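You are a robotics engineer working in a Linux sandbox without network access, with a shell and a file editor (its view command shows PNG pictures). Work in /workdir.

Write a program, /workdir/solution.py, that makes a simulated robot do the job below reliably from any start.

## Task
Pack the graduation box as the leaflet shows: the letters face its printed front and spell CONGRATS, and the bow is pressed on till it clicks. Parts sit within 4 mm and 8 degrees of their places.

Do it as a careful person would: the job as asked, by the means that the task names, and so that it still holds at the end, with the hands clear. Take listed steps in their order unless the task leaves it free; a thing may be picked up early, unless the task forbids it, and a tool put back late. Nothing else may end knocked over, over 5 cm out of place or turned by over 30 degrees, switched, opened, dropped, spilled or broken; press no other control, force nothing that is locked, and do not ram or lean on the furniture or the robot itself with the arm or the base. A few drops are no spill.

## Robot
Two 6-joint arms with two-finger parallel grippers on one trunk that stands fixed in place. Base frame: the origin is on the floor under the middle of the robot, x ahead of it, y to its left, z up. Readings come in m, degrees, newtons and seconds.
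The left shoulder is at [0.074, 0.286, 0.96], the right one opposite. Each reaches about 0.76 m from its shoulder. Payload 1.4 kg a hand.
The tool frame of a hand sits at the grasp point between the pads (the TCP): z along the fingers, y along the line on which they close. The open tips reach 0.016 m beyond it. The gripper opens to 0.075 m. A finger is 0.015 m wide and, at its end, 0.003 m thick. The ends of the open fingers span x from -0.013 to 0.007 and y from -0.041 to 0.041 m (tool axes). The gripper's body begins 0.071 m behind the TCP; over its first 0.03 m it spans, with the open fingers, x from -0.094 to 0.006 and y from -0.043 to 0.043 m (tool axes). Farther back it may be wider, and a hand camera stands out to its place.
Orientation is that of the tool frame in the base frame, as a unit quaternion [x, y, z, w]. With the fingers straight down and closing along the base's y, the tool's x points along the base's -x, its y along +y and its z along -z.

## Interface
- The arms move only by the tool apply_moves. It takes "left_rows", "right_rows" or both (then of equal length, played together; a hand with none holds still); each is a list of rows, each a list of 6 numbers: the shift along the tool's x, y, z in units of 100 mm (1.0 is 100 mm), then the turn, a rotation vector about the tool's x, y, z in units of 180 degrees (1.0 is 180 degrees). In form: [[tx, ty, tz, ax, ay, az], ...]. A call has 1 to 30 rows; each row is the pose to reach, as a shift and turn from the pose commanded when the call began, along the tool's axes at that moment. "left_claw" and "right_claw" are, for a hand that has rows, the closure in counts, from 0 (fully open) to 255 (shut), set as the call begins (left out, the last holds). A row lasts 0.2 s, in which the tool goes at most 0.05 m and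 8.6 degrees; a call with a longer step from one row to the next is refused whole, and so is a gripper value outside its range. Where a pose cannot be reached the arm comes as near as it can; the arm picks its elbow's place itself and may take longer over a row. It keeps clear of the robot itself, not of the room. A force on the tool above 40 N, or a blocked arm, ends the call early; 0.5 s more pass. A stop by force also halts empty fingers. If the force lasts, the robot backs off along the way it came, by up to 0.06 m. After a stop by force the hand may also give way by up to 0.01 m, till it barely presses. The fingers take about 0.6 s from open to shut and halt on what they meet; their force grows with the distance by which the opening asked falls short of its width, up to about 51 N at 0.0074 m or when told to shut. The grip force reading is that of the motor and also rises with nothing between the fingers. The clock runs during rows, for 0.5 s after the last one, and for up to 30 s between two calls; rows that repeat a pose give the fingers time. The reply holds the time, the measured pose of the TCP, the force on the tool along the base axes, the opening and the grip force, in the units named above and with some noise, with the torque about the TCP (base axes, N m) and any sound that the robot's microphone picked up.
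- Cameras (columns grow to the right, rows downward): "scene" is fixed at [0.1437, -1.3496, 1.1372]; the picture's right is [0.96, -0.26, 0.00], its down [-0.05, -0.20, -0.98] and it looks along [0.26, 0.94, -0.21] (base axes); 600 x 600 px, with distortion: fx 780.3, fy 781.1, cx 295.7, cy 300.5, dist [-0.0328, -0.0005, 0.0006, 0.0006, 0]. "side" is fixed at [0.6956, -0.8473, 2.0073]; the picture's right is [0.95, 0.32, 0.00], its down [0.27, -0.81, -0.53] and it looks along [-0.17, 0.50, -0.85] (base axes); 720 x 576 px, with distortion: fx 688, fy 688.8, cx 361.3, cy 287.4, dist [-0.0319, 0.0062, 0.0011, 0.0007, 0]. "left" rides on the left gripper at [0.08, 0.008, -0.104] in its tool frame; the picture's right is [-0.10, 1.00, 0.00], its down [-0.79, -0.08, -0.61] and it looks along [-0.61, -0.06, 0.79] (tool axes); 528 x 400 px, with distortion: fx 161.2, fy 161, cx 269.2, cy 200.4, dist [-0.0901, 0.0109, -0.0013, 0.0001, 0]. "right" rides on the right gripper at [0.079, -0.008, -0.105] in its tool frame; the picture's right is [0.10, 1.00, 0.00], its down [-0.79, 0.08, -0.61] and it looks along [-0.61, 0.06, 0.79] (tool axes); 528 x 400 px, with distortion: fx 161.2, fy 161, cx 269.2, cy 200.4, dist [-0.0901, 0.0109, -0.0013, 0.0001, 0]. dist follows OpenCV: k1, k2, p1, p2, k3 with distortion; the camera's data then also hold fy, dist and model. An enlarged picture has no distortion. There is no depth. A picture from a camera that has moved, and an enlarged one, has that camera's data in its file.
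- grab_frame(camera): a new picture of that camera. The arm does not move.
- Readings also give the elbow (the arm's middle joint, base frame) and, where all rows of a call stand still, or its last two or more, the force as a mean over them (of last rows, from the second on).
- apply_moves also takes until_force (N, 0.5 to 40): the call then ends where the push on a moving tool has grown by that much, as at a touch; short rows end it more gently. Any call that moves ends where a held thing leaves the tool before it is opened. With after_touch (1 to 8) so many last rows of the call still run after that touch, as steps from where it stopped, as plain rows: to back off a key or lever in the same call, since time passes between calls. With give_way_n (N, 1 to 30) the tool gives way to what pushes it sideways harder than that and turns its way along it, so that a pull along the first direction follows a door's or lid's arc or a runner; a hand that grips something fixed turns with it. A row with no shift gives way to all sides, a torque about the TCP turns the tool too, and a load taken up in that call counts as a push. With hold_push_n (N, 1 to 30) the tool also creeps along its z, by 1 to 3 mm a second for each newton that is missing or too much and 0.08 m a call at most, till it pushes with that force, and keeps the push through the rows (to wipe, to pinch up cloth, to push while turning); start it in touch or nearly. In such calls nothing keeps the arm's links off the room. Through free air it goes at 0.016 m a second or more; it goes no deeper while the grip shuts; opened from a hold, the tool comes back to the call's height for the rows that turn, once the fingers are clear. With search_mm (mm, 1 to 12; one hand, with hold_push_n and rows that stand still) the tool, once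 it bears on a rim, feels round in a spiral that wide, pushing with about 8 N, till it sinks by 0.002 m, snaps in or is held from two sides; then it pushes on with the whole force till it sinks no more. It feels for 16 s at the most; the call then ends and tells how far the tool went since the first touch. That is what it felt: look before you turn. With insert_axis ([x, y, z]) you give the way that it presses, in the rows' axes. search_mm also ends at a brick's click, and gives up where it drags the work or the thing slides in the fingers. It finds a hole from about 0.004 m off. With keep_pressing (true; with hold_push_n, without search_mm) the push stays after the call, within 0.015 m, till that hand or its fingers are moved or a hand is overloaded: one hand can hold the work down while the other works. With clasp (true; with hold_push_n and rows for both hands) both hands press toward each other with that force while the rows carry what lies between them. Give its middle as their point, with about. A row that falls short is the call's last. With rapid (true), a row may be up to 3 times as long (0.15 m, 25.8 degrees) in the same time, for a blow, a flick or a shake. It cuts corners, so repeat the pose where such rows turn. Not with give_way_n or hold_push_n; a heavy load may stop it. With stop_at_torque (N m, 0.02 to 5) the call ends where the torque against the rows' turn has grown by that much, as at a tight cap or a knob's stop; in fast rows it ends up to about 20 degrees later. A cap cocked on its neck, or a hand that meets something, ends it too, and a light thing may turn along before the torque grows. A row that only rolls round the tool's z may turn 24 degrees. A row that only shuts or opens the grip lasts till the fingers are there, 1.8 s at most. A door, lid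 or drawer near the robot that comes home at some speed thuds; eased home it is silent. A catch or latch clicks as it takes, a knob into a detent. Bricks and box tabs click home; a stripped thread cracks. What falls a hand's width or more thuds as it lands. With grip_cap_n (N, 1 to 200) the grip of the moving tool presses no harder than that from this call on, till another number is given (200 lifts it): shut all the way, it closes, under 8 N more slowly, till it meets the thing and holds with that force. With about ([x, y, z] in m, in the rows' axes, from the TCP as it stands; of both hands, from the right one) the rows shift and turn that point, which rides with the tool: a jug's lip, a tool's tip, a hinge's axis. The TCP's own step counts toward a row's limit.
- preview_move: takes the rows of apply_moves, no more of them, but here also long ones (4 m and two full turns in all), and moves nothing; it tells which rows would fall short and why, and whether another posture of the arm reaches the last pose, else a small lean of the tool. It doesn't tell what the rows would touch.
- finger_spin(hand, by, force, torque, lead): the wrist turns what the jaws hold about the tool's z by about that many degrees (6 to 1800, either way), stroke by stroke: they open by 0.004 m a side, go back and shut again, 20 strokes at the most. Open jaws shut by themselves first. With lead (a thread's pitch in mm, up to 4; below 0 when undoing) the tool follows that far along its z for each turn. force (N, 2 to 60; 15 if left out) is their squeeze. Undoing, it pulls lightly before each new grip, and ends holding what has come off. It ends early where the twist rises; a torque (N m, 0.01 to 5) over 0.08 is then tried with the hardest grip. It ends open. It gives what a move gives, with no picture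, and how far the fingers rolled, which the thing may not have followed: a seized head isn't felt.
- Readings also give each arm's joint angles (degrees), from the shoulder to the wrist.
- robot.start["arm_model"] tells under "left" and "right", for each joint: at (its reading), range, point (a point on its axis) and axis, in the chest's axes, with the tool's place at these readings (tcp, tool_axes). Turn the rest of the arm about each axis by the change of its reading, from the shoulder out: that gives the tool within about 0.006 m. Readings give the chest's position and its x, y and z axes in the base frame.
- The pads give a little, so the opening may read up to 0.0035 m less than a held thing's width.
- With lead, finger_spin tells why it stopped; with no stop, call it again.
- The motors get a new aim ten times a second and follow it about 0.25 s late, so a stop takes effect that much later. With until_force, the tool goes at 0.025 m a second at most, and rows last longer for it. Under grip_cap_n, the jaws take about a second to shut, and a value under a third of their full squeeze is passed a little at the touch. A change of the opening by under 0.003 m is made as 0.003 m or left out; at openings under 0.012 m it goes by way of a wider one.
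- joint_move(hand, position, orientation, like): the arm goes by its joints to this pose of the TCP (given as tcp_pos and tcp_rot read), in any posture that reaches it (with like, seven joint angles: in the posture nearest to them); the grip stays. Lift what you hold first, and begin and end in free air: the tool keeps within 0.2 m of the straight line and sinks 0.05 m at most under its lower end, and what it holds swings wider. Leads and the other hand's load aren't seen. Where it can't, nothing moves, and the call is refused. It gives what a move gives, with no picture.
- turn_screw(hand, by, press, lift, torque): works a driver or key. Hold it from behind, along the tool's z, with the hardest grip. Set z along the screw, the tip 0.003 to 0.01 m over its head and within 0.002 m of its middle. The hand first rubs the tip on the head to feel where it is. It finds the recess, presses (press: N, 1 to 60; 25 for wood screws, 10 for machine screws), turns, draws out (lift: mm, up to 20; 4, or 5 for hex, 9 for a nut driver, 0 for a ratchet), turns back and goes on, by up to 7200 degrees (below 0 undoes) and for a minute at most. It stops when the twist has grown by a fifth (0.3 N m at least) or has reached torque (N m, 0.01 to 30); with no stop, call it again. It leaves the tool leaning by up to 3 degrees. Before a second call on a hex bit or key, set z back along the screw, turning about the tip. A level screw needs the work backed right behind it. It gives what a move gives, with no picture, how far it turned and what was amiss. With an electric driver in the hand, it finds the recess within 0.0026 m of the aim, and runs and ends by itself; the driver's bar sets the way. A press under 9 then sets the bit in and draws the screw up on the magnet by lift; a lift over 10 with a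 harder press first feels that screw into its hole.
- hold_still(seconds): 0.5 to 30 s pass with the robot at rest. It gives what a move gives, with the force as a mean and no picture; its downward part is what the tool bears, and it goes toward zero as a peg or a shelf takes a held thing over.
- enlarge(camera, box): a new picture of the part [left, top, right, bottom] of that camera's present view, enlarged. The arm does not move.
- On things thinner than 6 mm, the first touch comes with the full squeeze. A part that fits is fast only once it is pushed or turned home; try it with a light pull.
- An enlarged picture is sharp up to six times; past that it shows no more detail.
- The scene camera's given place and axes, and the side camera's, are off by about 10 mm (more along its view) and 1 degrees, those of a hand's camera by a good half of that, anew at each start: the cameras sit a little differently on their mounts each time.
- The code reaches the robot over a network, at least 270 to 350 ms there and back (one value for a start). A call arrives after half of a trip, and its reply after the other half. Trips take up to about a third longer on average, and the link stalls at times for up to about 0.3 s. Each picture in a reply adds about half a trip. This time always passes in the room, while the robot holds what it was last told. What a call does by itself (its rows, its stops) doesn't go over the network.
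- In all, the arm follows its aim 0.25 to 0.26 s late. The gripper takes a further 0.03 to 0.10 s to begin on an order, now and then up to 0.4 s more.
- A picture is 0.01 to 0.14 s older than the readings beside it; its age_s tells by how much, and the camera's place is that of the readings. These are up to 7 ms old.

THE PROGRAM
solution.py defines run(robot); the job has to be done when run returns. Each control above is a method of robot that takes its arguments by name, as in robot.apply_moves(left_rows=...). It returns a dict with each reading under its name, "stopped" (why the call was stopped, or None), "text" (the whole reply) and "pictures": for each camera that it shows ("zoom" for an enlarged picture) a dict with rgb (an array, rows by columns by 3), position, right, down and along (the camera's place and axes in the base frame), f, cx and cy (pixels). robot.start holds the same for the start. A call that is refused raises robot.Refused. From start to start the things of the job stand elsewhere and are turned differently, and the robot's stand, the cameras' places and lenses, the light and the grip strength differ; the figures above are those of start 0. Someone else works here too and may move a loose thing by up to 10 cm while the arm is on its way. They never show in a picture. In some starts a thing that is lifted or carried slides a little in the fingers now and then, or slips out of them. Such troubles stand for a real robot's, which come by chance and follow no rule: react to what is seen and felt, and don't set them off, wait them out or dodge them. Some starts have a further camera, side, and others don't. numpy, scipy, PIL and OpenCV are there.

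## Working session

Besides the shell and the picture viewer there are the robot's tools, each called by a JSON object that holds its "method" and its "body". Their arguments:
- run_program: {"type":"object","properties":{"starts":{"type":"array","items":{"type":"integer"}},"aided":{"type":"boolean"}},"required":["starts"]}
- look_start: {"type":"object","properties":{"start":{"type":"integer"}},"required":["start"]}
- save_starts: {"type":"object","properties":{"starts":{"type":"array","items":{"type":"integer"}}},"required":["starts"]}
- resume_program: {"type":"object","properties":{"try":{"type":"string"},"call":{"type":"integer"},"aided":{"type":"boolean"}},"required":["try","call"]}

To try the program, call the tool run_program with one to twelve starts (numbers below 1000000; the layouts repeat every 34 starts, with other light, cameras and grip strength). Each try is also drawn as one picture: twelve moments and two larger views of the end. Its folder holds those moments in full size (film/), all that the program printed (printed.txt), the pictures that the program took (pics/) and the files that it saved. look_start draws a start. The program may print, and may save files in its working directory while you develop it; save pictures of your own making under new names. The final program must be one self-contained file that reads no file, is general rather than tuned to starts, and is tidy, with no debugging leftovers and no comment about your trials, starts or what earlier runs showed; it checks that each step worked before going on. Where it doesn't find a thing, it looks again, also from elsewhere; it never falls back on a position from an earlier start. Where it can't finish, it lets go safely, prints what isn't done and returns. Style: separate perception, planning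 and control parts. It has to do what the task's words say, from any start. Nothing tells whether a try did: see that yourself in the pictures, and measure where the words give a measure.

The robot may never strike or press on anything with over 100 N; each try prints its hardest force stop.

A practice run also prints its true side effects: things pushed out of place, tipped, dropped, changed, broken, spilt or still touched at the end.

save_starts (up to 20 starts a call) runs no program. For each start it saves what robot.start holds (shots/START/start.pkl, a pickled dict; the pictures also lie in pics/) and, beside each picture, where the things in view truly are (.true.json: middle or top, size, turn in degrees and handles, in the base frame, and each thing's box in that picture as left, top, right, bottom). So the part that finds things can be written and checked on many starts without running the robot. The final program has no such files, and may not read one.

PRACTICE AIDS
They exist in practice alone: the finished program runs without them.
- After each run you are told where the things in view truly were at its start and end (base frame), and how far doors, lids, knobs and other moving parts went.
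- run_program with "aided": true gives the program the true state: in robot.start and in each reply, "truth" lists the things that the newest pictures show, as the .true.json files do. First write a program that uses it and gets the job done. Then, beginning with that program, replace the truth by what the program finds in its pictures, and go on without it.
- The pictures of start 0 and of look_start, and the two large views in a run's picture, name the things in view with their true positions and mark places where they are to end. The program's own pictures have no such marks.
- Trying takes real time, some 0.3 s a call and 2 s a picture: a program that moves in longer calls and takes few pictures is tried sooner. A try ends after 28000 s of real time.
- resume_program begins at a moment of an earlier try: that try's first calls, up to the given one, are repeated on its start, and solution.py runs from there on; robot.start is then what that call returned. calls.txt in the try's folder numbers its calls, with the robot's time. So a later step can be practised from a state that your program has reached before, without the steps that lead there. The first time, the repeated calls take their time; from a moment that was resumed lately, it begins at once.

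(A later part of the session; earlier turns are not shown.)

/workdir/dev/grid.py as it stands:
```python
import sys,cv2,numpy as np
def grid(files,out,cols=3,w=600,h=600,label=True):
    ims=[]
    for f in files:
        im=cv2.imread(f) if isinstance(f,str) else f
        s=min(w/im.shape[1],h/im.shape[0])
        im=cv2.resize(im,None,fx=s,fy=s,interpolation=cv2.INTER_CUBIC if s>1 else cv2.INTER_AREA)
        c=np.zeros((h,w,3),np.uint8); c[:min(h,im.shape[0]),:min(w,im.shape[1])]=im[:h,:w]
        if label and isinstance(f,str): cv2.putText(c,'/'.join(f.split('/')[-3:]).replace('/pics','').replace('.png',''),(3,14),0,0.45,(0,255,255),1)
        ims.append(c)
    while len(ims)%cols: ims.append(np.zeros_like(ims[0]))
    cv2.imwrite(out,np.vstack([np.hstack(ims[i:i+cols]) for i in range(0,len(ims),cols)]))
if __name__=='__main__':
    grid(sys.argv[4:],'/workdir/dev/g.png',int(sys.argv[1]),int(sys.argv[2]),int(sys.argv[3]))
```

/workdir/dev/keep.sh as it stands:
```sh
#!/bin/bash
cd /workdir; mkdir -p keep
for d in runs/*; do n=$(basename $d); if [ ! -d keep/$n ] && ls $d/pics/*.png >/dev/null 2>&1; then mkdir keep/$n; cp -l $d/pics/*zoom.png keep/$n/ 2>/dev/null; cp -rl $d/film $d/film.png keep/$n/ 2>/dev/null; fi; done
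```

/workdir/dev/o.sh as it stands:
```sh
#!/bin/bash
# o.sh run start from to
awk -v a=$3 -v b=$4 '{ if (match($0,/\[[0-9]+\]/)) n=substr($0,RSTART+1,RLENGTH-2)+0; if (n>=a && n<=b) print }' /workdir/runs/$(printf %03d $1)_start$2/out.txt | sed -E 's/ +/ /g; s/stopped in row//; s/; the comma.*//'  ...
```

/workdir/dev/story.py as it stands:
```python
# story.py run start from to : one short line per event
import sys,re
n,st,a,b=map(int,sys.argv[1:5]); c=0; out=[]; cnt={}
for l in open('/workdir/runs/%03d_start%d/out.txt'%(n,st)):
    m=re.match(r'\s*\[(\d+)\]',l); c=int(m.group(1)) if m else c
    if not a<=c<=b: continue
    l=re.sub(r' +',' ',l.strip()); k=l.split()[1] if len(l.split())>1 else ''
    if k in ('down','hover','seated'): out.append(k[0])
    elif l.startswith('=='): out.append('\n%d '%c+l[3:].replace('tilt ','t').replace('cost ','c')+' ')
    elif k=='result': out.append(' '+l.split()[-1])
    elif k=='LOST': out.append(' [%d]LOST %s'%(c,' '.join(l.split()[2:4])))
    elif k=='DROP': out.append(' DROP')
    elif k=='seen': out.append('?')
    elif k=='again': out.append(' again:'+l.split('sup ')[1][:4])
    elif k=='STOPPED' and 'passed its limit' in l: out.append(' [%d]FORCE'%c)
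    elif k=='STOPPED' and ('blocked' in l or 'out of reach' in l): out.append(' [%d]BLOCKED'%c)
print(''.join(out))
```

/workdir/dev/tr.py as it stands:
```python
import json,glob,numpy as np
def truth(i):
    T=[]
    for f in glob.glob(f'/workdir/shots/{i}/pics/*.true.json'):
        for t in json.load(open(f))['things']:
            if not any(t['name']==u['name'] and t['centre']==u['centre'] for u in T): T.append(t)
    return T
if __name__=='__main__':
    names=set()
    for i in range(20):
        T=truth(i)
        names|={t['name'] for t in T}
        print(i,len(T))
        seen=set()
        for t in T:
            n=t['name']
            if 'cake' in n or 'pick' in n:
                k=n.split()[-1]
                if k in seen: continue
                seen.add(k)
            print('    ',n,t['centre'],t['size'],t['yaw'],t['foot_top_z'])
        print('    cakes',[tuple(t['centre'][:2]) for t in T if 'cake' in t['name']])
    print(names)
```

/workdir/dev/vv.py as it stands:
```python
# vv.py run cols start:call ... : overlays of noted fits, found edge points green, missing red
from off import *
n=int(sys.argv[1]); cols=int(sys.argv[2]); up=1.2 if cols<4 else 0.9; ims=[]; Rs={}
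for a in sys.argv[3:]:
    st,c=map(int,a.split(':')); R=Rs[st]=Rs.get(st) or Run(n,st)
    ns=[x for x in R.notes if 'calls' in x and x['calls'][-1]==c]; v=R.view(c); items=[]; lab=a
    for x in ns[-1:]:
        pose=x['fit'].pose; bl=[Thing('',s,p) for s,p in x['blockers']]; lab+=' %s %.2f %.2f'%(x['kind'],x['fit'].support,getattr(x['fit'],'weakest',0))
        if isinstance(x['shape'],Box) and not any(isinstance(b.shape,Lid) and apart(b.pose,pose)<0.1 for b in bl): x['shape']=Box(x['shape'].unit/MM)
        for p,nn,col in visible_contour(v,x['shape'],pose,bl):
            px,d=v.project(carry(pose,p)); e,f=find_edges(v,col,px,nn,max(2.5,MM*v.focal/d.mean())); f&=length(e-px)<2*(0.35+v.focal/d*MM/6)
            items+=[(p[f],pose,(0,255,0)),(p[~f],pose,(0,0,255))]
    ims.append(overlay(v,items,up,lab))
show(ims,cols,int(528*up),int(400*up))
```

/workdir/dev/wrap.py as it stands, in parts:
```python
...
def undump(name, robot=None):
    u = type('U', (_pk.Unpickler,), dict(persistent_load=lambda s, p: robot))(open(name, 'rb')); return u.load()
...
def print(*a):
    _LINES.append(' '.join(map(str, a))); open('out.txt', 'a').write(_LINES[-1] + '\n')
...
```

{"method": "run_program", "body": {"starts": [20,21,22,23,24,25,26], "aided": false}}

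```text
start 20: the program ran to its end; ended at 1404 s after 812 calls; force stops 0; side effects: none; picture: runs/075_start20/film.png
truly, at the start (base frame, m): graduation gift box middle [0.427, -0.047, 0.753], turned -87.0 degrees; card insert middle [0.561, -0.383, 0.758], turned -73.0 degrees; chocolate bite cake middle [0.269, 0.018, 0.76], turned -87.0 degrees; lemon bite cake middle [0.345, 0.285, 0.76], turned 58.0 degrees; red velvet bite cake middle [0.263, -0.213, 0.76], turned 52.0 degrees; lemon bite cake middle [0.429, 0.15, 0.76], turned -14.0 degrees; lemon bite cake middle [0.254, 0.431, 0.76], turned -52.0 degrees; red velvet bite cake middle [0.32, 0.13, 0.76], turned -62.0 degrees; lemon bite cake middle [0.239, 0.094, 0.76], turned 132.0 degrees; chocolate bite cake middle [0.221, 0.277, 0.76], turned 124.0 degrees; red letter pick middle [0.35, -0.367, 0.772], turned -94.0 degrees; orange letter pick middle [0.399, -0.422, 0.772], turned -94.0 degrees; yellow letter pick middle [0.357, -0.266, 0.772], turned -94.0 degrees; green letter pick middle [0.406, -0.32, 0.772], turned -94.0 degrees; teal letter pick middle [0.346, -0.418, 0.772], turned -94.0 degrees; blue letter pick middle [0.409, -0.27, 0.772], turned -94.0 degrees
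truly, at the end (base frame, m): graduation gift box middle [0.427, -0.047, 0.753], turned -87.0 degrees; card insert middle [0.426, -0.047, 0.761], turned -87.0 degrees; chocolate bite cake middle [0.455, 0.046, 0.764], turned -69.0 degrees; lemon bite cake middle [0.388, 0.042, 0.764], turned 26.0 degrees; red velvet bite cake middle [0.461, -0.076, 0.764], turned 25.0 degrees; lemon bite cake middle [0.458, -0.015, 0.764], turned -33.0 degrees; lemon bite cake middle [0.394, -0.08, 0.764], turned -113.0 degrees; red velvet bite cake middle [0.39, -0.02, 0.764], turned -65.0 degrees; lemon bite cake middle [0.464, -0.137, 0.764], turned 117.0 degrees; chocolate bite cake middle [0.397, -0.14, 0.764], turned 26.0 degrees; red letter pick middle [0.454, 0.046, 0.791], turned -87.0 degrees; orange letter pick middle [0.459, -0.014, 0.791], turned -87.0 degrees; yellow letter pick middle [0.46, -0.076, 0.791], turned -87.0 degrees; green letter pick middle [0.463, -0.137, 0.791], turned -87.0 degrees; teal letter pick middle [0.388, 0.042, 0.791], turned -86.0 degrees; blue letter pick middle [0.39, -0.02, 0.791], turned -87.0 degrees
[432] the held thing left th; [807] snap']; DONE

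start 21: the program ran to its end; ended at 1428 s after 825 calls; force stops 0; side effects: none; picture: runs/075_start21/film.png
truly, at the start (base frame, m): graduation gift box middle [0.485, -0.07, 0.746], turned -72.0 degrees; card insert middle [0.624, -0.424, 0.751], turned 12.0 degrees; chocolate bite cake middle [0.367, 0.214, 0.754], turned 7.0 degrees; lemon bite cake middle [0.369, 0.134, 0.754], turned -159.0 degrees; red velvet bite cake middle [0.285, 0.356, 0.754], turned -84.0 degrees; lemon bite cake middle [0.318, 0.007, 0.754], turned 97.0 degrees; lemon bite cake middle [0.29, 0.271, 0.754], turned 4.0 degrees; red velvet bite cake middle [0.523, 0.492, 0.754], turned -31.0 degrees; lemon bite cake middle [0.282, 0.088, 0.754], turned 89.0 degrees; chocolate bite cake middle [0.269, 0.171, 0.754], turned -89.0 degrees; red letter pick middle [0.36, -0.392, 0.765], turned -83.0 degrees; orange letter pick middle [0.42, -0.437, 0.765], turned -83.0 degrees; yellow letter pick middle [0.349, -0.291, 0.765], turned -83.0 degrees; green letter pick middle [0.407, -0.335, 0.765], turned -83.0 degrees; teal letter pick middle [0.368, -0.443, 0.765], turned -83.0 degrees; blue letter pick middle [0.402, -0.285, 0.765], turned -83.0 degrees
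truly, at the end (base frame, m): graduation gift box middle [0.486, -0.071, 0.746], turned -72.0 degrees; card insert middle [0.485, -0.071, 0.755], turned 108.0 degrees; chocolate bite cake middle [0.488, 0.027, 0.757], turned -7.0 degrees; lemon bite cake middle [0.545, -0.147, 0.757], turned 175.0 degrees; red velvet bite cake middle [0.443, -0.052, 0.757], turned 177.0 degrees; lemon bite cake middle [0.507, -0.033, 0.757], turned 100.0 degrees; lemon bite cake middle [0.462, -0.109, 0.757], turned -19.0 degrees; red velvet bite cake middle [0.526, -0.089, 0.757], turned -63.0 degrees; lemon bite cake middle [0.426, 0.007, 0.757], turned 81.0 degrees; chocolate bite cake middle [0.48, -0.167, 0.757], turned -139.0 degrees; red letter pick middle [0.488, 0.026, 0.784], turned -82.0 degrees; orange letter pick middle [0.507, -0.033, 0.784], turned -72.0 degrees; yellow letter pick middle [0.525, -0.089, 0.784], turned -72.0 degrees; green letter pick middle [0.547, -0.147, 0.784], turned -73.0 degrees; teal letter pick middle [0.427, 0.006, 0.784], turned -74.0 degrees; blue letter pick middle [0.442, -0.052, 0.784], turned -72.0 degrees
[259] lost lemon cake; [820] snap']; DONE

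start 22: the program ran to its end; ended at 2026 s after 1213 calls; force stops 0; side effects: none; picture: runs/075_start22/film.png
truly, at the start (base frame, m): graduation gift box middle [0.706, -0.013, 0.755], turned -91.0 degrees; card insert middle [0.715, -0.373, 0.759], turned -38.0 degrees; chocolate bite cake middle [0.6, 0.41, 0.762], turned -22.0 degrees; lemon bite cake middle [0.517, 0.385, 0.762], turned 77.0 degrees; red velvet bite cake middle [0.547, 0.174, 0.762], turned -115.0 degrees; lemon bite cake middle [0.631, 0.215, 0.762], turned -37.0 degrees; lemon bite cake middle [0.567, 0.258, 0.762], turned -3.0 degrees; red velvet bite cake middle [0.606, 0.539, 0.762], turned -104.0 degrees; lemon bite cake middle [0.553, 0.098, 0.762], turned -29.0 degrees; chocolate bite cake middle [0.535, 0.449, 0.762], turned 160.0 degrees; red letter pick middle [0.482, -0.257, 0.773], turned -89.0 degrees; orange letter pick middle [0.533, -0.304, 0.773], turned -89.0 degrees; yellow letter pick middle [0.479, -0.16, 0.773], turned -89.0 degrees; green letter pick middle [0.53, -0.207, 0.773], turned -89.0 degrees; teal letter pick middle [0.483, -0.305, 0.773], turned -89.0 degrees; blue letter pick middle [0.529, -0.159, 0.773], turned -89.0 degrees
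truly, at the end (base frame, m): graduation gift box middle [0.587, 0.179, 0.755], turned -95.0 degrees; card insert middle [0.588, 0.18, 0.763], turned 85.0 degrees; chocolate bite cake middle [0.626, 0.262, 0.766], turned -56.0 degrees; lemon bite cake middle [0.612, 0.091, 0.766], turned 34.0 degrees; red velvet bite cake middle [0.618, 0.149, 0.766], turned -130.0 degrees; lemon bite cake middle [0.554, 0.154, 0.766], turned -33.0 degrees; lemon bite cake middle [0.562, 0.268, 0.766], turned -14.0 degrees; red velvet bite cake middle [0.558, 0.21, 0.766], turned -105.0 degrees; lemon bite cake middle [0.623, 0.207, 0.766], turned -38.0 degrees; chocolate bite cake middle [0.551, 0.097, 0.766], turned 108.0 degrees; red letter pick middle [0.624, 0.263, 0.791], turned -95.0 degrees; orange letter pick middle [0.621, 0.207, 0.791], turned -95.0 degrees; yellow letter pick middle [0.619, 0.151, 0.791], turned -94.0 degrees; green letter pick middle [0.612, 0.092, 0.791], turned -94.0 degrees; teal letter pick middle [0.562, 0.27, 0.791], turned -95.0 degrees; blue letter pick middle [0.559, 0.211, 0.791], turned -94.0 degrees
[1208] snap']; DONE

start 23: the program ran to its end; ended at 682 s after 379 calls; force stops 0; side effects: none; picture: runs/075_start23/film.png
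truly, at the start (base frame, m): graduation gift box middle [0.64, -0.074, 0.756], turned -100.0 degrees; card insert middle [0.615, -0.404, 0.761], turned -94.0 degrees; chocolate bite cake middle [0.568, 0.286, 0.763], turned -107.0 degrees; lemon bite cake middle [0.468, 0.338, 0.763], turned -3.0 degrees; red velvet bite cake middle [0.445, 0.169, 0.763], turned 94.0 degrees; lemon bite cake middle [0.505, -0.018, 0.763], turned 93.0 degrees; lemon bite cake middle [0.442, 0.247, 0.763], turned 21.0 degrees; red velvet bite cake middle [0.546, 0.431, 0.763], turned 172.0 degrees; lemon bite cake middle [0.767, 0.122, 0.763], turned 125.0 degrees; chocolate bite cake middle [0.537, 0.205, 0.763], turned -53.0 degrees; red letter pick middle [0.416, -0.346, 0.775], turned -108.0 degrees; orange letter pick middle [0.451, -0.412, 0.775], turned -108.0 degrees; yellow letter pick middle [0.448, -0.251, 0.775], turned -108.0 degrees; green letter pick middle [0.482, -0.314, 0.775], turned -108.0 degrees; teal letter pick middle [0.401, -0.396, 0.775], turned -108.0 degrees; blue letter pick middle [0.497, -0.266, 0.775], turned -108.0 degrees
truly, at the end (base frame, m): graduation gift box middle [0.525, -0.047, 0.756], turned -77.0 degrees; card insert middle [0.525, -0.046, 0.764], turned -77.0 degrees; chocolate bite cake middle [0.537, 0.049, 0.767], turned -145.0 degrees; lemon bite cake middle [0.472, 0.036, 0.767], turned -55.0 degrees; red velvet bite cake middle [0.565, -0.069, 0.767], turned 35.0 degrees; lemon bite cake middle [0.551, -0.009, 0.767], turned 126.0 degrees; lemon bite cake middle [0.578, -0.128, 0.767], turned -11.0 degrees; red velvet bite cake middle [0.485, -0.024, 0.767], turned 126.0 degrees; lemon bite cake middle [0.767, 0.122,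 0.763], turned 125.0 degrees; chocolate bite cake middle [0.537, 0.205, 0.763], turned -53.0 degrees; red letter pick middle [0.416, -0.346, 0.775], turned -108.0 degrees; orange letter pick middle [0.451, -0.412, 0.775], turned -108.0 degrees; yellow letter pick middle [0.448, -0.251, 0.775], turned -108.0 degrees; green letter pick middle [0.482, -0.314, 0.775], turned -108.0 degrees; teal letter pick middle [0.401, -0.396, 0.775], turned -108.0 degrees; blue letter pick middle [0.497, -0.266, 0.775], turned -108.0 degrees
TROUBLE the lemon cake is out of reach

start 24: the program ran to its end; ended at 718 s after 373 calls; force stops 0; side effects: none; picture: runs/075_start24/film.png
truly, at the start (base frame, m): graduation gift box middle [0.654, 0.072, 0.756], turned -88.0 degrees; card insert middle [0.716, -0.241, 0.761], turned 86.0 degrees; chocolate bite cake middle [0.688, 0.631, 0.763], turned 38.0 degrees; lemon bite cake middle [0.454, 0.578, 0.763], turned -160.0 degrees; red velvet bite cake middle [0.503, 0.049, 0.763], turned 100.0 degrees; lemon bite cake middle [0.473, 0.303, 0.763], turned -34.0 degrees; lemon bite cake middle [0.467, 0.417, 0.763], turned -114.0 degrees; red velvet bite cake middle [0.554, 0.385, 0.763], turned -76.0 degrees; lemon bite cake middle [0.512, 0.208, 0.763], turned 16.0 degrees; chocolate bite cake middle [0.511, 0.499, 0.763], turned 69.0 degrees; red letter pick middle [0.485, -0.218, 0.775], turned -89.0 degrees; orange letter pick middle [0.537, -0.266, 0.775], turned -89.0 degrees; yellow letter pick middle [0.483, -0.12, 0.775], turned -89.0 degrees; green letter pick middle [0.535, -0.168, 0.775], turned -89.0 degrees; teal letter pick middle [0.486, -0.267, 0.775], turned -89.0 degrees; blue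 letter pick middle [0.534, -0.119, 0.775], turned -89.0 degrees
truly, at the end (base frame, m): graduation gift box middle [0.518, 0.075, 0.756], turned -87.0 degrees; card insert middle [0.519, 0.075, 0.765], turned 93.0 degrees; chocolate bite cake middle [0.688, 0.631, 0.763], turned 38.0 degrees; lemon bite cake middle [0.549, 0.106, 0.767], turned 160.0 degrees; red velvet bite cake middle [0.55, 0.052, 0.771], turned 76.0 degrees; lemon bite cake middle [0.473, 0.303, 0.763], turned -34.0 degrees; lemon bite cake middle [0.467, 0.417, 0.763], turned -114.0 degrees; red velvet bite cake middle [0.554, 0.385, 0.763], turned -76.0 degrees; lemon bite cake middle [0.551, 0.448, 0.763], turned 37.0 degrees; chocolate bite cake middle [0.545, 0.165, 0.767], turned 85.0 degrees; red letter pick middle [0.485, -0.218, 0.775], turned -89.0 degrees; orange letter pick middle [0.537, -0.266, 0.775], turned -89.0 degrees; yellow letter pick middle [0.483, -0.12, 0.775], turned -89.0 degrees; green letter pick middle [0.535, -0.168, 0.775], turned -89.0 degrees; teal letter pick middle [0.486, -0.267, 0.775], turned -89.0 degrees; blue letter pick middle [0.534, -0.119, 0.775], turned -89.0 degrees
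[340] lost red velvet cake; [343] thud']; TROUBLE the red velvet cake was not found again

start 25: the program ran to its end; ended at 1523 s after 921 calls; force stops 0; side effects: none; picture: runs/075_start25/film.png
truly, at the start (base frame, m): graduation gift box middle [0.625, -0.08, 0.743], turned 70.0 degrees; card insert middle [0.65, -0.431, 0.748], turned 47.0 degrees; chocolate bite cake middle [0.495, 0.507, 0.751], turned -114.0 degrees; lemon bite cake middle [0.379, 0.493, 0.751], turned -144.0 degrees; red velvet bite cake middle [0.375, -0.111, 0.751], turned -55.0 degrees; lemon bite cake middle [0.436, 0.059, 0.751], turned -180.0 degrees; lemon bite cake middle [0.397, 0.337, 0.751], turned 5.0 degrees; red velvet bite cake middle [0.452, 0.435, 0.751], turned -7.0 degrees; lemon bite cake middle [0.492, 0.268, 0.751], turned -134.0 degrees; chocolate bite cake middle [0.401, 0.157, 0.751], turned 64.0 degrees; red letter pick middle [0.316, -0.33, 0.763], turned -97.0 degrees; orange letter pick middle [0.361, -0.387, 0.763], turned -97.0 degrees; yellow letter pick middle [0.329, -0.231, 0.763], turned -97.0 degrees; green letter pick middle [0.374, -0.287, 0.763], turned -97.0 degrees; teal letter pick middle [0.309, -0.38, 0.763], turned -97.0 degrees; blue letter pick middle [0.38, -0.237, 0.763], turned -97.0 degrees
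truly, at the end (base frame, m): graduation gift box middle [0.424, -0.048, 0.743], turned 94.0 degrees; card insert middle [0.423, -0.048, 0.752], turned 94.0 degrees; chocolate bite cake middle [0.398, -0.139, 0.755], turned 166.0 degrees; lemon bite cake middle [0.382, 0.039, 0.755], turned 161.0 degrees; red velvet bite cake middle [0.459, -0.074, 0.755], turned -64.0 degrees; lemon bite cake middle [0.391, -0.08, 0.755], turned 177.0 degrees; lemon bite cake middle [0.452, -0.015, 0.755], turned -20.0 degrees; red velvet bite cake middle [0.389, -0.02, 0.755], turned -63.0 degrees; lemon bite cake middle [0.462, -0.134, 0.755], turned -153.0 degrees; chocolate bite cake middle [0.448, 0.045, 0.755], turned 26.0 degrees; red letter pick middle [0.398, -0.138, 0.781], turned -86.0 degrees; orange letter pick middle [0.392, -0.08, 0.781], turned -86.0 degrees; yellow letter pick middle [0.388, -0.021, 0.781], turned -85.0 degrees; green letter pick middle [0.381, 0.039, 0.781], turned -85.0 degrees; teal letter pick middle [0.462, -0.133, 0.781], turned -86.0 degrees; blue letter pick middle [0.458, -0.073, 0.781], turned -86.0 degrees
[916] snap']; DONE

start 26: the program ran to its end; ended at 1527 s after 933 calls; force stops 0; side effects: none; picture: runs/075_start26/film.png
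truly, at the start (base frame, m): graduation gift box middle [0.536, -0.14, 0.748], turned -93.0 degrees; card insert middle [0.489, -0.472, 0.753], turned -100.0 degrees; chocolate bite cake middle [0.456, 0.174, 0.755], turned -110.0 degrees; lemon bite cake middle [0.463, 0.398, 0.755], turned -139.0 degrees; red velvet bite cake middle [0.665, 0.049, 0.755], turned 57.0 degrees; lemon bite cake middle [0.445, 0.285, 0.755], turned 176.0 degrees; lemon bite cake middle [0.442, 0.082, 0.755], turned -54.0 degrees; red velvet bite cake middle [0.39, 0.43, 0.755], turned 144.0 degrees; lemon bite cake middle [0.403, -0.046, 0.755], turned -94.0 degrees; chocolate bite cake middle [0.365, 0.163, 0.755], turned -142.0 degrees; red letter pick middle [0.322, -0.341, 0.767], turned -89.0 degrees; orange letter pick middle [0.375, -0.389, 0.767], turned -89.0 degrees; yellow letter pick middle [0.32, -0.242, 0.767], turned -89.0 degrees; green letter pick middle [0.372, -0.291, 0.767], turned -89.0 degrees; teal letter pick middle [0.323, -0.391, 0.767], turned -89.0 degrees; blue letter pick middle [0.371, -0.241, 0.767], turned -89.0 degrees
truly, at the end (base frame, m): graduation gift box middle [0.439, -0.05, 0.748], turned -70.0 degrees; card insert middle [0.438, -0.05, 0.757], turned -70.0 degrees; chocolate bite cake middle [0.438, -0.145, 0.759], turned -136.0 degrees; lemon bite cake middle [0.501, -0.122, 0.759], turned 164.0 degrees; red velvet bite cake middle [0.398, -0.035, 0.759], turned 28.0 degrees; lemon bite cake middle [0.379, 0.022, 0.759], turned 134.0 degrees; lemon bite cake middle [0.458, -0.011, 0.759], turned -93.0 degrees; red velvet bite cake middle [0.478, -0.066, 0.759], turned 73.0 degrees; lemon bite cake middle [0.418, -0.088, 0.759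], turned -137.0 degrees; chocolate bite cake middle [0.439, 0.045, 0.759], turned -154.0 degrees; red letter pick middle [0.439, 0.044, 0.785], turned -70.0 degrees; orange letter pick middle [0.458, -0.011, 0.785], turned -70.0 degrees; yellow letter pick middle [0.478, -0.066, 0.785], turned -70.0 degrees; green letter pick middle [0.501, -0.122, 0.785], turned -70.0 degrees; teal letter pick middle [0.377, 0.021, 0.785], turned -70.0 degrees; blue letter pick middle [0.397, -0.034, 0.785], turned -69.0 degrees
[117] lost lemon cake; [827] lost lid; [928] snap']; DONE
```

```bash
cd /workdir/dev; grep "pick C" ../runs/075_start21/out.txt | sed -E 's/ +/ /g' | cut -c1-120; grep "stand " ../runs/075_start21/out.txt; python3 story.py 75 21 700 900; ./o.sh 75 21 745 800;  python3 story.py 75 24 0 900; ./o.sh 75 24 300 375
```

```text
== pick C right tilt 28 cost 1.7 
[398] locate pick C sup 1.00 n 117 d 1.6 -3.5 0.1 | 0.1 0.1 1.3
[400] locate pick C sup 1.00 n 134 d -0.4 -0.3 0.2 | 0.1 0.0 -0.2
[402] down pick C err -0.9 0.1 -0.3 | 0.1 -0.2 0.1 gap 44.1 grip 0.1 F -0.6 -0.8 2.0 J3 139
[404] locate pick C sup 0.96 n 132 d 0.7 -0.3 0.1 | -0.4 -0.3 -0.8
[405] gripped pick C err -1.3 0.3 -0.6 | 0.2 -0.1 0.6 gap 27.9 grip 10.0 F -1.1 0.2 -0.3 J3 139
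[410] hold pick C sup 0.90 n 123 d -0.8 -1.6 -0.1 | -2.6 1.5 -0.2
[412] miss pick C max 3.2 z 34.4 34.4
[413] hover pick C err 0.5 0.6 -0.3 | -0.0 0.2 -0.1 gap 27.9 grip 10.0 F 0.2 0.6 0.5 J3 73
[415] hold pick C sup 0.77 n 124 d -1.8 -1.4 -0.2 | -2.5 3.3 -0.0
[417] miss pick C max 1.1 z -1.0 -1.0
[418] seated pick C err -0.4 -0.4 0.4 | 0.1 0.3 -0.0 gap 27.9 grip 9.8 F 2.3 2.4 -0.5 J3 77
[420] hold pick C sup 0.99 n 89 d -0.3 -0.8 -0.1 | -1.2 0.2 0.7
[420] miss pick C max 1.7 z 1.1 1.1
[421] seated pick C err 1.4 -0.5 0.3 | -0.1 -0.6 -0.0 gap 27.9 grip 10.4 F -2.3 -2.5 0.3 J3 73
[423] hold pick C sup 0.96 n 71 d -0.4 -0.7 -0.0 | -0.9 0.2 0.3
[423] miss pick C max 0.5 z 0.9 0.9
[426] locate pick C sup 1.00 n 126 d 0.4 -0.9 0.2 | -0.1 -0.2 0.2
[426] result pick C 0.9 0.5 0.2 yaw -0.2 True
[667] locate pick C sup 0.98 n 64 d -0.7 0.1 -0.2 | -0.5 -0.4 0.8
[667] stand pick C 0.5 -1.0 yaw 0.0 
[667] stand   pick C       0.5  -1.0 yaw 0.0 
[668] stand   pick O       1.4  -1.4 yaw -0.4 
[669] stand   pick N      -0.2  -1.7 yaw -0.8 
[670] stand   pick G       0.4   0.5 yaw -0.1 
[671] stand   pick R       0.3  -0.8 yaw 0.3 
[672] stand   pick A      -0.9  -1.9 yaw -0.1 
[673] stand   pick T      -1.9   0.2 yaw -0.4 
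[674] stand   pick S       0.6  -0.6 yaw 0.2 
hhhhs False
731 lid left t24 c7.8 dhhhs True
772 bow right t20 c0.7 dhhs Trued
[746] hold lid sup 0.93 n 107 d -2.9 1.2 -2.6 | 0.8 1.0 -0.2
[747] locate box sup 0.88 n 197 d 3.2 0.6 -0.9 | -0.7 0.2 0.3
[747] miss lid max 42.0 z 82.9 91.4
[748] hover lid err 0.9 0.0 -0.7 | -0.3 0.0 0.2 gap 21.0 grip 18.3 F -3.7 4.0 -1.5 J3 40
[750] hold lid sup 0.78 n 108 d -2.2 -0.4 -2.7 | -0.4 0.5 0.3
[751] locate box sup 0.93 n 155 d 0.7 -0.5 0.7 | -0.0 -0.2 -0.0
[751] miss lid max 4.0 z -7.6 -1.3
[753] hover lid err -1.9 -0.9 -0.5 | 0.1 0.5 -0.1 gap 21.0 grip 17.5 F -2.8 3.2 -1.9 J3 31
[755] hold lid sup 0.80 n 109 d -2.2 -0.1 -2.6 | -0.4 0.5 0.5
[756] locate box sup 0.95 n 152 d -1.1 1.3 0.5 | -0.0 -0.1 0.3
[756] miss lid max 2.5 z -2.9 0.7
[758] hover lid err -1.4 -0.2 -1.0 | -0.1 0.1 -0.3 gap 21.0 grip 18.0 F -4.2 4.3 -1.9 J3 38
[760] hold lid sup 0.80 n 109 d -2.0 -0.2 -2.5 | -0.5 0.4 0.6
[761] locate box sup 0.95 n 152 d 0.3 -0.9 -1.1 | 0.0 -0.2 -0.2
[761] miss lid max 1.3 z 0.8 2.0
[766] seated lid err 0.5 -0.1 2.6 | 0.2 -0.6 0.0 gap 21.0 grip 18.1 F -4.5 4.2 -2.3 J3 44
[768] hold lid sup 0.88 n 103 d -2.1 -1.1 -2.5 | -0.9 0.5 0.4
[768] miss lid max 1.9 z 0.2 4.3
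[772] locate lid sup 0.93 n 123 d 0.6 0.5 1.1 | -0.1 -0.0 0.3
[772] result lid 1.3 1.4 1.1 yaw 0.2 True
== bow right tilt 20 cost 0.7 
[779] locate bow sup 0.97 n 186 d -0.5 0.2 -0.2 | -0.1 0.1 -0.0
[781] locate bow sup 1.00 n 219 d -1.2 0.0 0.0 | -0.1 0.2 0.1
[783] down bow err -0.6 0.8 -0.5 | 0.1 0.2 0.2 gap 65.7 grip 0.0 F -0.6 -0.2 0.8 J3 127
[785] locate bow sup 1.00 n 191 d -0.4 0.1 -0.4 | -0.3 0.3 -0.1
[786] gripped bow err -0.4 1.1 -0.3 | 0.1 0.1 0.3 gap 40.5 grip 1.8 F 0.1 0.2 1.4 J3 127
[791] hold bow sup 0.55 n 102 d -1.2 -2.1 1.8 | -2.2 0.9 0.7
[792] locate lid sup 0.92 n 78 d -1.5 -0.5 0.0 | -0.1 0.2 -0.3
[792] miss bow max 2.1 z 21.2 21.2
[793] hover bow err 0.4 0.7 0.1 | 0.2 -0.2 0.0 gap 46.8 grip 9.2 F 2.4 1.4 0.2 J3 75
[795] hold bow sup 0.74 n 120 d -0.1 -0.2 0.3 | -0.3 0.8 -0.5
[796] locate lid sup 0.95 n 78 d -0.9 -0.3 0.4 | 0.0 0.3 -0.0
[796] miss bow max 4.0 z -1.5 -1.5
[798] hover bow err -0.1 -0.2 -0.6 | -0.2 0.2 0.2 gap 47.1 grip 6.7 F -0.3 0.0 0.3 J3 73
[800] hold bow sup 0.81 n 122 d -0.2 -0.1 0.3 | -0.5 0.9 -0.2

0 red velvet cake left t20 c1.0 lean 0 hand 20 -> table lean 0 dhs
116 lemon cake left t20 c1.3 lean 0 hand 20 -> table lean 0 dhs
145 bow left t28 c2.2 lean 0 hand 27 -> table lean 0 dhs
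170 box left t28 c0.8 dd again:0.95 False
206 insert right t36 c4.2 dhs True
232 chocolate cake left t20 c1.1 dhs True
265 lemon cake left t24 c1.3 dhs True
296 red velvet cake left t28 c1.4 dhs [340]LOST red velvet????? again:0.56
[300] locate red velvet sup 0.86 n 221 d 1.2 0.6 -0.2 | 0.1 -0.1 0.2
[302] locate red velvet sup 0.74 n 293 d -1.6 -0.4 -0.3 | 0.3 0.8 0.2
[304] down red velvet err -2.0 0.1 -1.5 | 0.0 0.5 0.2 gap 59.7 grip 0.2 F -0.3 -0.1 0.1 J3 96
[306] locate red velvet sup 0.70 n 284 d -0.6 -0.2 0.2 | 0.1 0.6 0.1
[323] gripped red velvet err -1.4 0.5 -1.5 | 0.0 0.5 0.2 gap 39.1 grip 0.4 F -1.1 0.4 0.8 J3 96
[328] hold red velvet sup 0.84 n 202 d 1.7 -1.0 -0.4 | 0.3 -0.2 0.2
[329] locate box sup 1.00 n 206 d 0.7 -1.1 0.4 | -0.2 0.0 -0.1
[329] miss red velvet max 0.2 z 48.3 48.3
[330] hover red velvet err -0.1 -1.0 0.3 | 0.0 0.1 -0.1 gap 39.1 grip 0.1 F 0.6 -0.3 0.5 J3 69
[332] hold red velvet sup 0.77 n 202 d 1.6 -1.2 -0.4 | 0.3 -0.0 -0.5
[333] locate box sup 1.00 n 126 d -0.5 -0.1 -0.7 | -0.0 -0.0 -0.0
[333] miss red velvet max 1.1 z 0.8 0.8
[334] seated red velvet err -0.4 -0.9 -0.7 | -0.2 0.2 -0.0 gap 39.1 grip 0.8 F 0.4 0.8 1.6 J3 71
[336] hold red velvet sup 0.60 n 126 d 1.3 -0.0 -0.2 | 2.3 1.1 1.1
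[340] LOST red velvet cake
 [343] STOPPED ['heard: thud']
[347] seen red velvet cake ['0.67/30/91', '0.50/42/115', '0.71/7/77', '0.34/92/84'] None
[353] seen red velvet cake ['0.59/124/144', '0.55/74/140', '0.81/31/88', '0.55/40/103'] None
[359] seen red velvet cake ['0.75/20/82', '0.40/47/123', '0.35/128/78', '0.32/139/94'] None
[366] seen red velvet cake ['0.59/75/105', '0.78/27/67', '0.40/168/91', '0.74/19/132'] None
[372] seen red velvet cake ['0.76/204/129', '0.78/27/143', '0.53/47/131', '0.36/260/160'] None
[373] again red velvet sup 0.56 n 174 d -1.9 -0.4 5.5 | 6.7 0.5 0.8
```

```bash
cd /workdir/dev; ./o.sh 75 21 675 746; cat > t153.py <<'EOF'
from off import *
import re
E=[];L=[]
for d in sorted(glob.glob('/workdir/runs/07[2-5]*')):
    if not os.path.exists(d+'/log.pkl'): continue
    log=undump(d+'/log.pkl')['log']; out=[]; cur=[]
    for n,name,kw,e in log:
        if name=='hold_still':
            s='left' if e['left_finger_gap']<e['right_finger_gap'] else 'right'; cur.append(e[s+'_gripper_force'])
            if len(cur)==4: out.append('%s%.2f'%(tag,np.mean(cur))); cur=[]
        else: tag='' if 'grip_cap_n' in kw else '*'
    print(d[-11:],*out)
EOF
python3 t153.py
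```

```text
[680] locate lid sup 1.00 n 123 d -0.1 -2.4 -2.0 | 0.2 -0.0 -0.6
[682] locate lid sup 0.96 n 118 d -1.8 0.4 3.2 | 0.2 -0.1 0.0
[684] down lid err -1.4 -0.3 2.1 | 0.0 0.3 0.0 gap 44.1 grip 0.1 F -1.0 0.0 2.8 J3 99
[686] locate lid sup 0.94 n 103 d -1.2 0.4 0.9 | 0.0 -0.0 -0.1
[687] gripped lid err 0.0 -0.9 1.5 | 0.1 0.2 -0.1 gap 21.3 grip 16.9 F -0.9 0.2 -0.3 J3 99
[692] hold lid sup 0.89 n 100 d -2.3 0.1 1.5 | -0.0 1.0 -0.4
[693] locate box sup 0.98 n 168 d 8.5 4.0 -11.0 | -0.1 0.1 0.0
[693] miss lid max 44.7 z 101.0 105.9
[694] hover lid err 3.0 0.4 6.2 | -0.1 -0.5 -0.1 gap 21.3 grip 17.4 F -1.5 1.7 -1.0 J3 39
[696] hold lid sup 0.84 n 102 d -4.5 -3.5 0.8 | -2.3 2.9 1.3
[697] locate box sup 0.39 n 147 d -0.2 3.0 1.4 | 0.2 -0.3 0.1
[697] miss lid max 11.1 z -5.2 10.3
[699] hover lid err 2.5 -0.3 5.9 | -0.3 -1.2 0.3 gap 21.3 grip 17.9 F 2.6 -2.7 1.9 J3 44
[701] hold lid sup 0.80 n 101 d -4.1 -4.4 0.7 | -3.1 2.3 0.9
[702] locate box sup 0.92 n 152 d -7.5 -3.8 11.2 | 0.0 -0.0 0.1
[702] miss lid max 11.5 z -11.5 1.1
[704] hover lid err 2.8 -1.9 -3.9 | -0.3 -0.5 -0.0 gap 21.3 grip 17.6 F -2.7 2.2 -2.2 J3 38
[706] hold lid sup 0.80 n 99 d -3.3 -3.1 0.8 | -2.2 1.5 -0.1
[707] locate box sup 0.95 n 150 d 0.2 0.4 0.8 | 0.1 -0.1 0.1
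[707] miss lid max 6.6 z -6.4 -2.9
[709] hover lid err -3.8 -2.0 0.6 | -0.4 1.1 -0.5 gap 21.3 grip 17.4 F -4.3 5.0 0.1 J3 32
[711] hold lid sup 0.89 n 101 d -4.2 -4.4 0.7 | -3.0 2.1 0.3
[712] locate box sup 0.55 n 172 d -1.1 -0.5 0.8 | 0.1 -0.2 -0.0
[712] miss lid max 10.8 z -7.7 1.3
[714] hover lid err -0.4 1.8 2.0 | 0.5 -0.3 0.1 gap 21.0 grip 17.2 F -2.4 3.1 -1.1 J3 37
[716] hold lid sup 0.82 n 103 d -3.8 -2.9 0.6 | -2.1 1.3 -1.0
[717] locate box sup 0.93 n 151 d -0.3 -1.3 -0.2 | -0.0 -0.1 -0.1
[717] miss lid max 7.6 z -1.3 4.9
[721] hold lid sup 0.97 n 99 d -2.5 -2.9 -0.5 | -1.8 1.4 -1.8
[721] miss lid max 5.2 z 118.6 125.9
[722] hover lid err 0.4 -0.4 0.9 | -0.1 0.2 -0.0 gap 21.3 grip 17.4 F -0.5 -0.4 -0.7 J3 122
[724] hold lid sup 0.97 n 100 d -2.8 -2.8 -0.5 | -1.6 1.6 -1.9
[724] miss lid max 1.2 z 0.1 1.6
[725] seated lid err 0.5 -0.0 2.2 | 0.1 -0.1 -0.1 gap 21.0 grip 16.5 F 0.3 -0.3 2.0 J3 124
[727] hold lid sup 0.97 n 100 d -2.7 -2.5 -0.5 | -1.4 1.5 -2.0
[727] miss lid max 1.8 z 1.7 3.1
[731] locate lid sup 0.97 n 115 d 0.5 -0.2 0.8 | 0.1 -0.0 0.0
[731] result lid -369.4 64.4 -5.4 yaw 11.2 False
== lid left tilt 24 cost 7.8 
[734] locate lid sup 0.99 n 115 d -0.4 -0.3 -0.1 | 0.2 0.0 -0.0
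[736] locate lid sup 1.00 n 118 d 0.1 -0.0 -0.1 | 0.2 0.0 -0.0
[738] down lid err 0.3 0.9 2.5 | 0.2 -0.1 -0.1 gap 45.0 grip 0.1 F -0.7 -0.1 4.2 J3 123
[740] locate lid sup 0.94 n 110 d -1.3 -0.3 1.1 | 0.1 0.0 -0.2
[741] gripped lid err 1.8 1.3 1.4 | 0.4 -0.2 0.2 gap 21.0 grip 17.8 F 0.2 -0.2 0.7 J3 123
[746] hold lid sup 0.93 n 107 d -2.9 1.2 -2.6 | 0.8 1.0 -0.2
072_start35 1.00 1.40 1.48 1.35 0.05 1.42 1.40 1.55 1.55
072_start37 0.62 0.82 0.12 0.08 0.08 0.12 1.48 1.53 1.30
072_start43 1.42 0.08 0.08 0.05 *0.03 1.62 1.70 1.38 1.55 1.23
072_start45 0.50 0.90 0.42 0.42 0.03 0.03 0.68 0.78 0.90 0.73
072_start47 1.60 0.60 0.60 1.55 1.65 1.43 0.60 0.60
072_start48 0.70 0.75 0.03 0.08 0.08 0.08 1.50 0.10 0.05 1.50 0.05 0.03
072_start73 0.05 0.08 0.03 0.08 *0.05 1.12 0.08 0.05 1.45 1.30 1.25 1.15
072_start76 0.68 0.42 0.03 0.50 0.57 0.42 0.50 0.35 0.82 0.62
73_start120 0.82 0.80 1.83 1.25 1.65 *1.00 0.80 1.67 0.98 1.50
073_start34 0.42 0.05 0.57 0.60 0.50 0.38 0.23 0.80 1.53 0.90
073_start36 0.53 0.05 0.92 1.32 1.40 1.35 0.43 0.08 0.10
073_start40 0.62 0.98 0.47 0.28 0.10 1.27 0.62 0.50 0.50 0.25 0.53 0.33 0.97
073_start49 1.10 0.08 0.12 1.45 0.82 0.08 0.10 0.08 1.15 1.45 1.38 0.05
073_start50 1.58 0.88 0.10 1.53 1.52 1.70 1.48 1.12 1.32 0.68
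073_start80 0.08 1.05 0.80 0.65 0.73 0.47 0.50 0.50 *0.47
073_start85 0.45 0.80 0.78 0.05 0.23 1.20 0.08 0.03 0.10 0.08
073_start87 0.88 0.10 0.00 0.08 1.52 0.08 0.05 0.10 1.23 0.05
074_start38
074_start44 0.55 0.03 0.05 0.08 0.08 0.05 0.05 *0.08 0.05 0.08 0.05 *0.12 0.05 0.52 0.45 0.38 0.87 0.60
074_start69 0.50 0.12 1.12 0.10 0.03 *0.10 1.12 0.05 0.05 *0.10 0.10 0.08 0.05 1.30 0.08
074_start71 0.62
074_start75 0.47 0.08 1.25 0.80 *0.03 0.45 0.05 0.03 0.08 0.17 0.47 0.80 0.68 0.38 0.50 0.42 *0.03 0.75 0.82 0.35
074_start77 0.52 0.03 0.08 0.10 0.00 *0.05 0.05 0.10 0.08 0.03 0.03 0.03 *0.00 0.08 0.08 0.55 0.80
074_start81 0.78 0.08 *0.05 0.43 0.20 0.70 0.28 1.62 0.65 0.68 1.82 2.75 *0.05 0.35
074_start82 1.23 1.23 0.05 0.10 0.08 0.05 1.47 *0.15 0.08 1.63 1.48 1.38 *0.10 1.75
075_start20 0.05 1.00 8.75 0.65 0.62 0.75 0.50 0.65 0.75
075_start21 0.08 0.43 0.75 0.53 0.57 0.68 0.42 0.55
075_start22 1.22 0.68 *0.75 0.90 0.90 1.30 1.43 1.38 0.35 0.55 0.40
075_start23 0.68 0.08 0.05 0.65 0.47 0.60 0.38
075_start24 1.23 1.35 0.75 0.65 0.15 0.00 0.38 *0.15
075_start25 0.47 1.40 1.12 1.08 0.05 0.10 1.07 1.20 1.15 1.15 0.97 1.05
075_start26 0.20 0.40 *0.10 0.25 0.20 0.98 1.05 0.50 0.10 0.05 0.05 0.03 0.57 0.08 0.05
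```

```bash
cd /workdir/dev; ./o.sh 75 20 150 200 | head -24; ./o.sh 75 26 88 135 | grep -v miss; python3 vv.py 75 3 21:693 21:697 21:702 21:747 24:336 24:373
```

```text
[155] locate lemon cake sup 0.85 n 230 d 1.1 1.8 1.4 | 0.1 -0.2 1.1
[157] locate lemon cake sup 0.74 n 289 d -1.9 -0.7 -1.2 | -0.7 0.5 0.0
[159] down lemon cake err -0.4 0.5 -0.8 | 0.0 -0.1 0.0 gap 61.0 grip 0.1 F -0.7 -0.1 0.6 J3 70
[161] locate lemon cake sup 0.70 n 287 d -0.9 -0.7 0.2 | -0.6 0.5 0.5
[166] gripped lemon cake err 0.6 -0.8 -1.0 | -0.4 -0.1 -0.1 gap 40.0 grip 0.8 F -0.3 -1.3 0.7 J3 70
[171] hold lemon cake sup 0.72 n 199 d 1.3 2.3 -0.4 | 1.1 0.6 0.0
[172] locate box sup 1.00 n 167 d 0.7 -0.4 0.8 | -0.0 0.0 -0.0
[172] miss lemon cake max 1.9 z 47.3 47.3
[173] hover lemon cake err -3.0 -0.4 -1.2 | 0.1 0.4 -0.1 gap 40.0 grip 1.5 F 0.2 -0.7 0.7 J3 103
[175] hold lemon cake sup 0.64 n 200 d 1.2 0.8 0.1 | 0.5 0.0 -0.6
[176] locate box sup 1.00 n 175 d -0.9 -0.4 -0.7 | 0.1 0.0 0.0
[176] miss lemon cake max 3.7 z -0.3 -0.3
[178] hover lemon cake err 0.6 0.0 -0.8 | 0.0 0.0 0.1 gap 40.0 grip 0.9 F -0.9 1.3 0.2 J3 103
[180] hold lemon cake sup 0.72 n 202 d 1.7 1.2 -0.0 | 0.8 -0.2 -0.9
[181] locate box sup 1.00 n 171 d 0.0 0.4 -0.1 | 0.0 -0.0 0.0
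[181] miss lemon cake max 1.8 z -0.6 -0.6
[182] seated lemon cake err 1.1 0.6 0.5 | -0.2 -0.2 0.1 gap 40.0 grip 1.2 F 0.1 -0.1 1.3 J3 103
[184] hold lemon cake sup 0.63 n 131 d 2.4 0.6 -0.1 | -0.2 -0.6 -1.6
[184] miss lemon cake max 1.4 z 0.6 0.6
[187] locate lemon cake sup 0.58 n 220 d 0.1 -0.1 0.5 | -0.3 0.3 1.0
[187] result lemon cake -0.6 1.2 0.5 yaw 75.6 True
== red velvet cake right tilt 4 cost 0.6 
[191] locate red velvet sup 0.88 n 263 d -1.8 -0.9 1.4 | 0.1 -0.2 -0.8
[193] locate red velvet sup 0.87 n 268 d -0.5 0.4 -0.8 | 0.2 -0.1 -0.0
[91] locate lemon cake sup 0.89 n 228 d -0.0 2.4 1.9 | 0.1 -0.2 0.7
[93] locate lemon cake sup 0.89 n 245 d -1.6 -0.0 -2.1 | -0.0 0.1 0.1
[95] down lemon cake err 1.0 0.5 2.3 | 0.1 -0.6 0.3 gap 60.0 grip 0.1 F -0.8 0.0 1.3 J3 82
[97] locate lemon cake sup 0.78 n 309 d -1.5 -0.3 -0.8 | -0.0 0.7 -0.8
 [104] STOPPED [' 2 (left hand): the held thing left the tool
[108] gripped lemon cake err 2.2 0.2 3.1 | 0.3 -0.7 0.1 gap 40.0 grip 0.2 F -0.5 0.8 0.3 J3 82
[113] hold lemon cake sup 0.04 n 169 d -12.0 1.1 8.3 | 7.5 32.1 2.9
[117] LOST lemon cake
[124] seen lemon cake ['0.85/47/14', '0.41/220/79', '0.45/75/77', '0.05/42/93'] None
[130] seen lemon cake ['0.93/305/0', '0.51/147/123', '0.54/63/123', '0.37/103/154'] None
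[131] again lemon cake sup 0.90 n 218 d -1.4 0.2 2.4 | 0.1 -0.2 -0.2
== lemon cake left tilt 16 cost 0.9 lean 0 hand 16 -> table lean 0
[134] locate lemon cake sup 0.89 n 242 d -0.6 1.1 1.1 | 0.1 -0.2 -0.3
```

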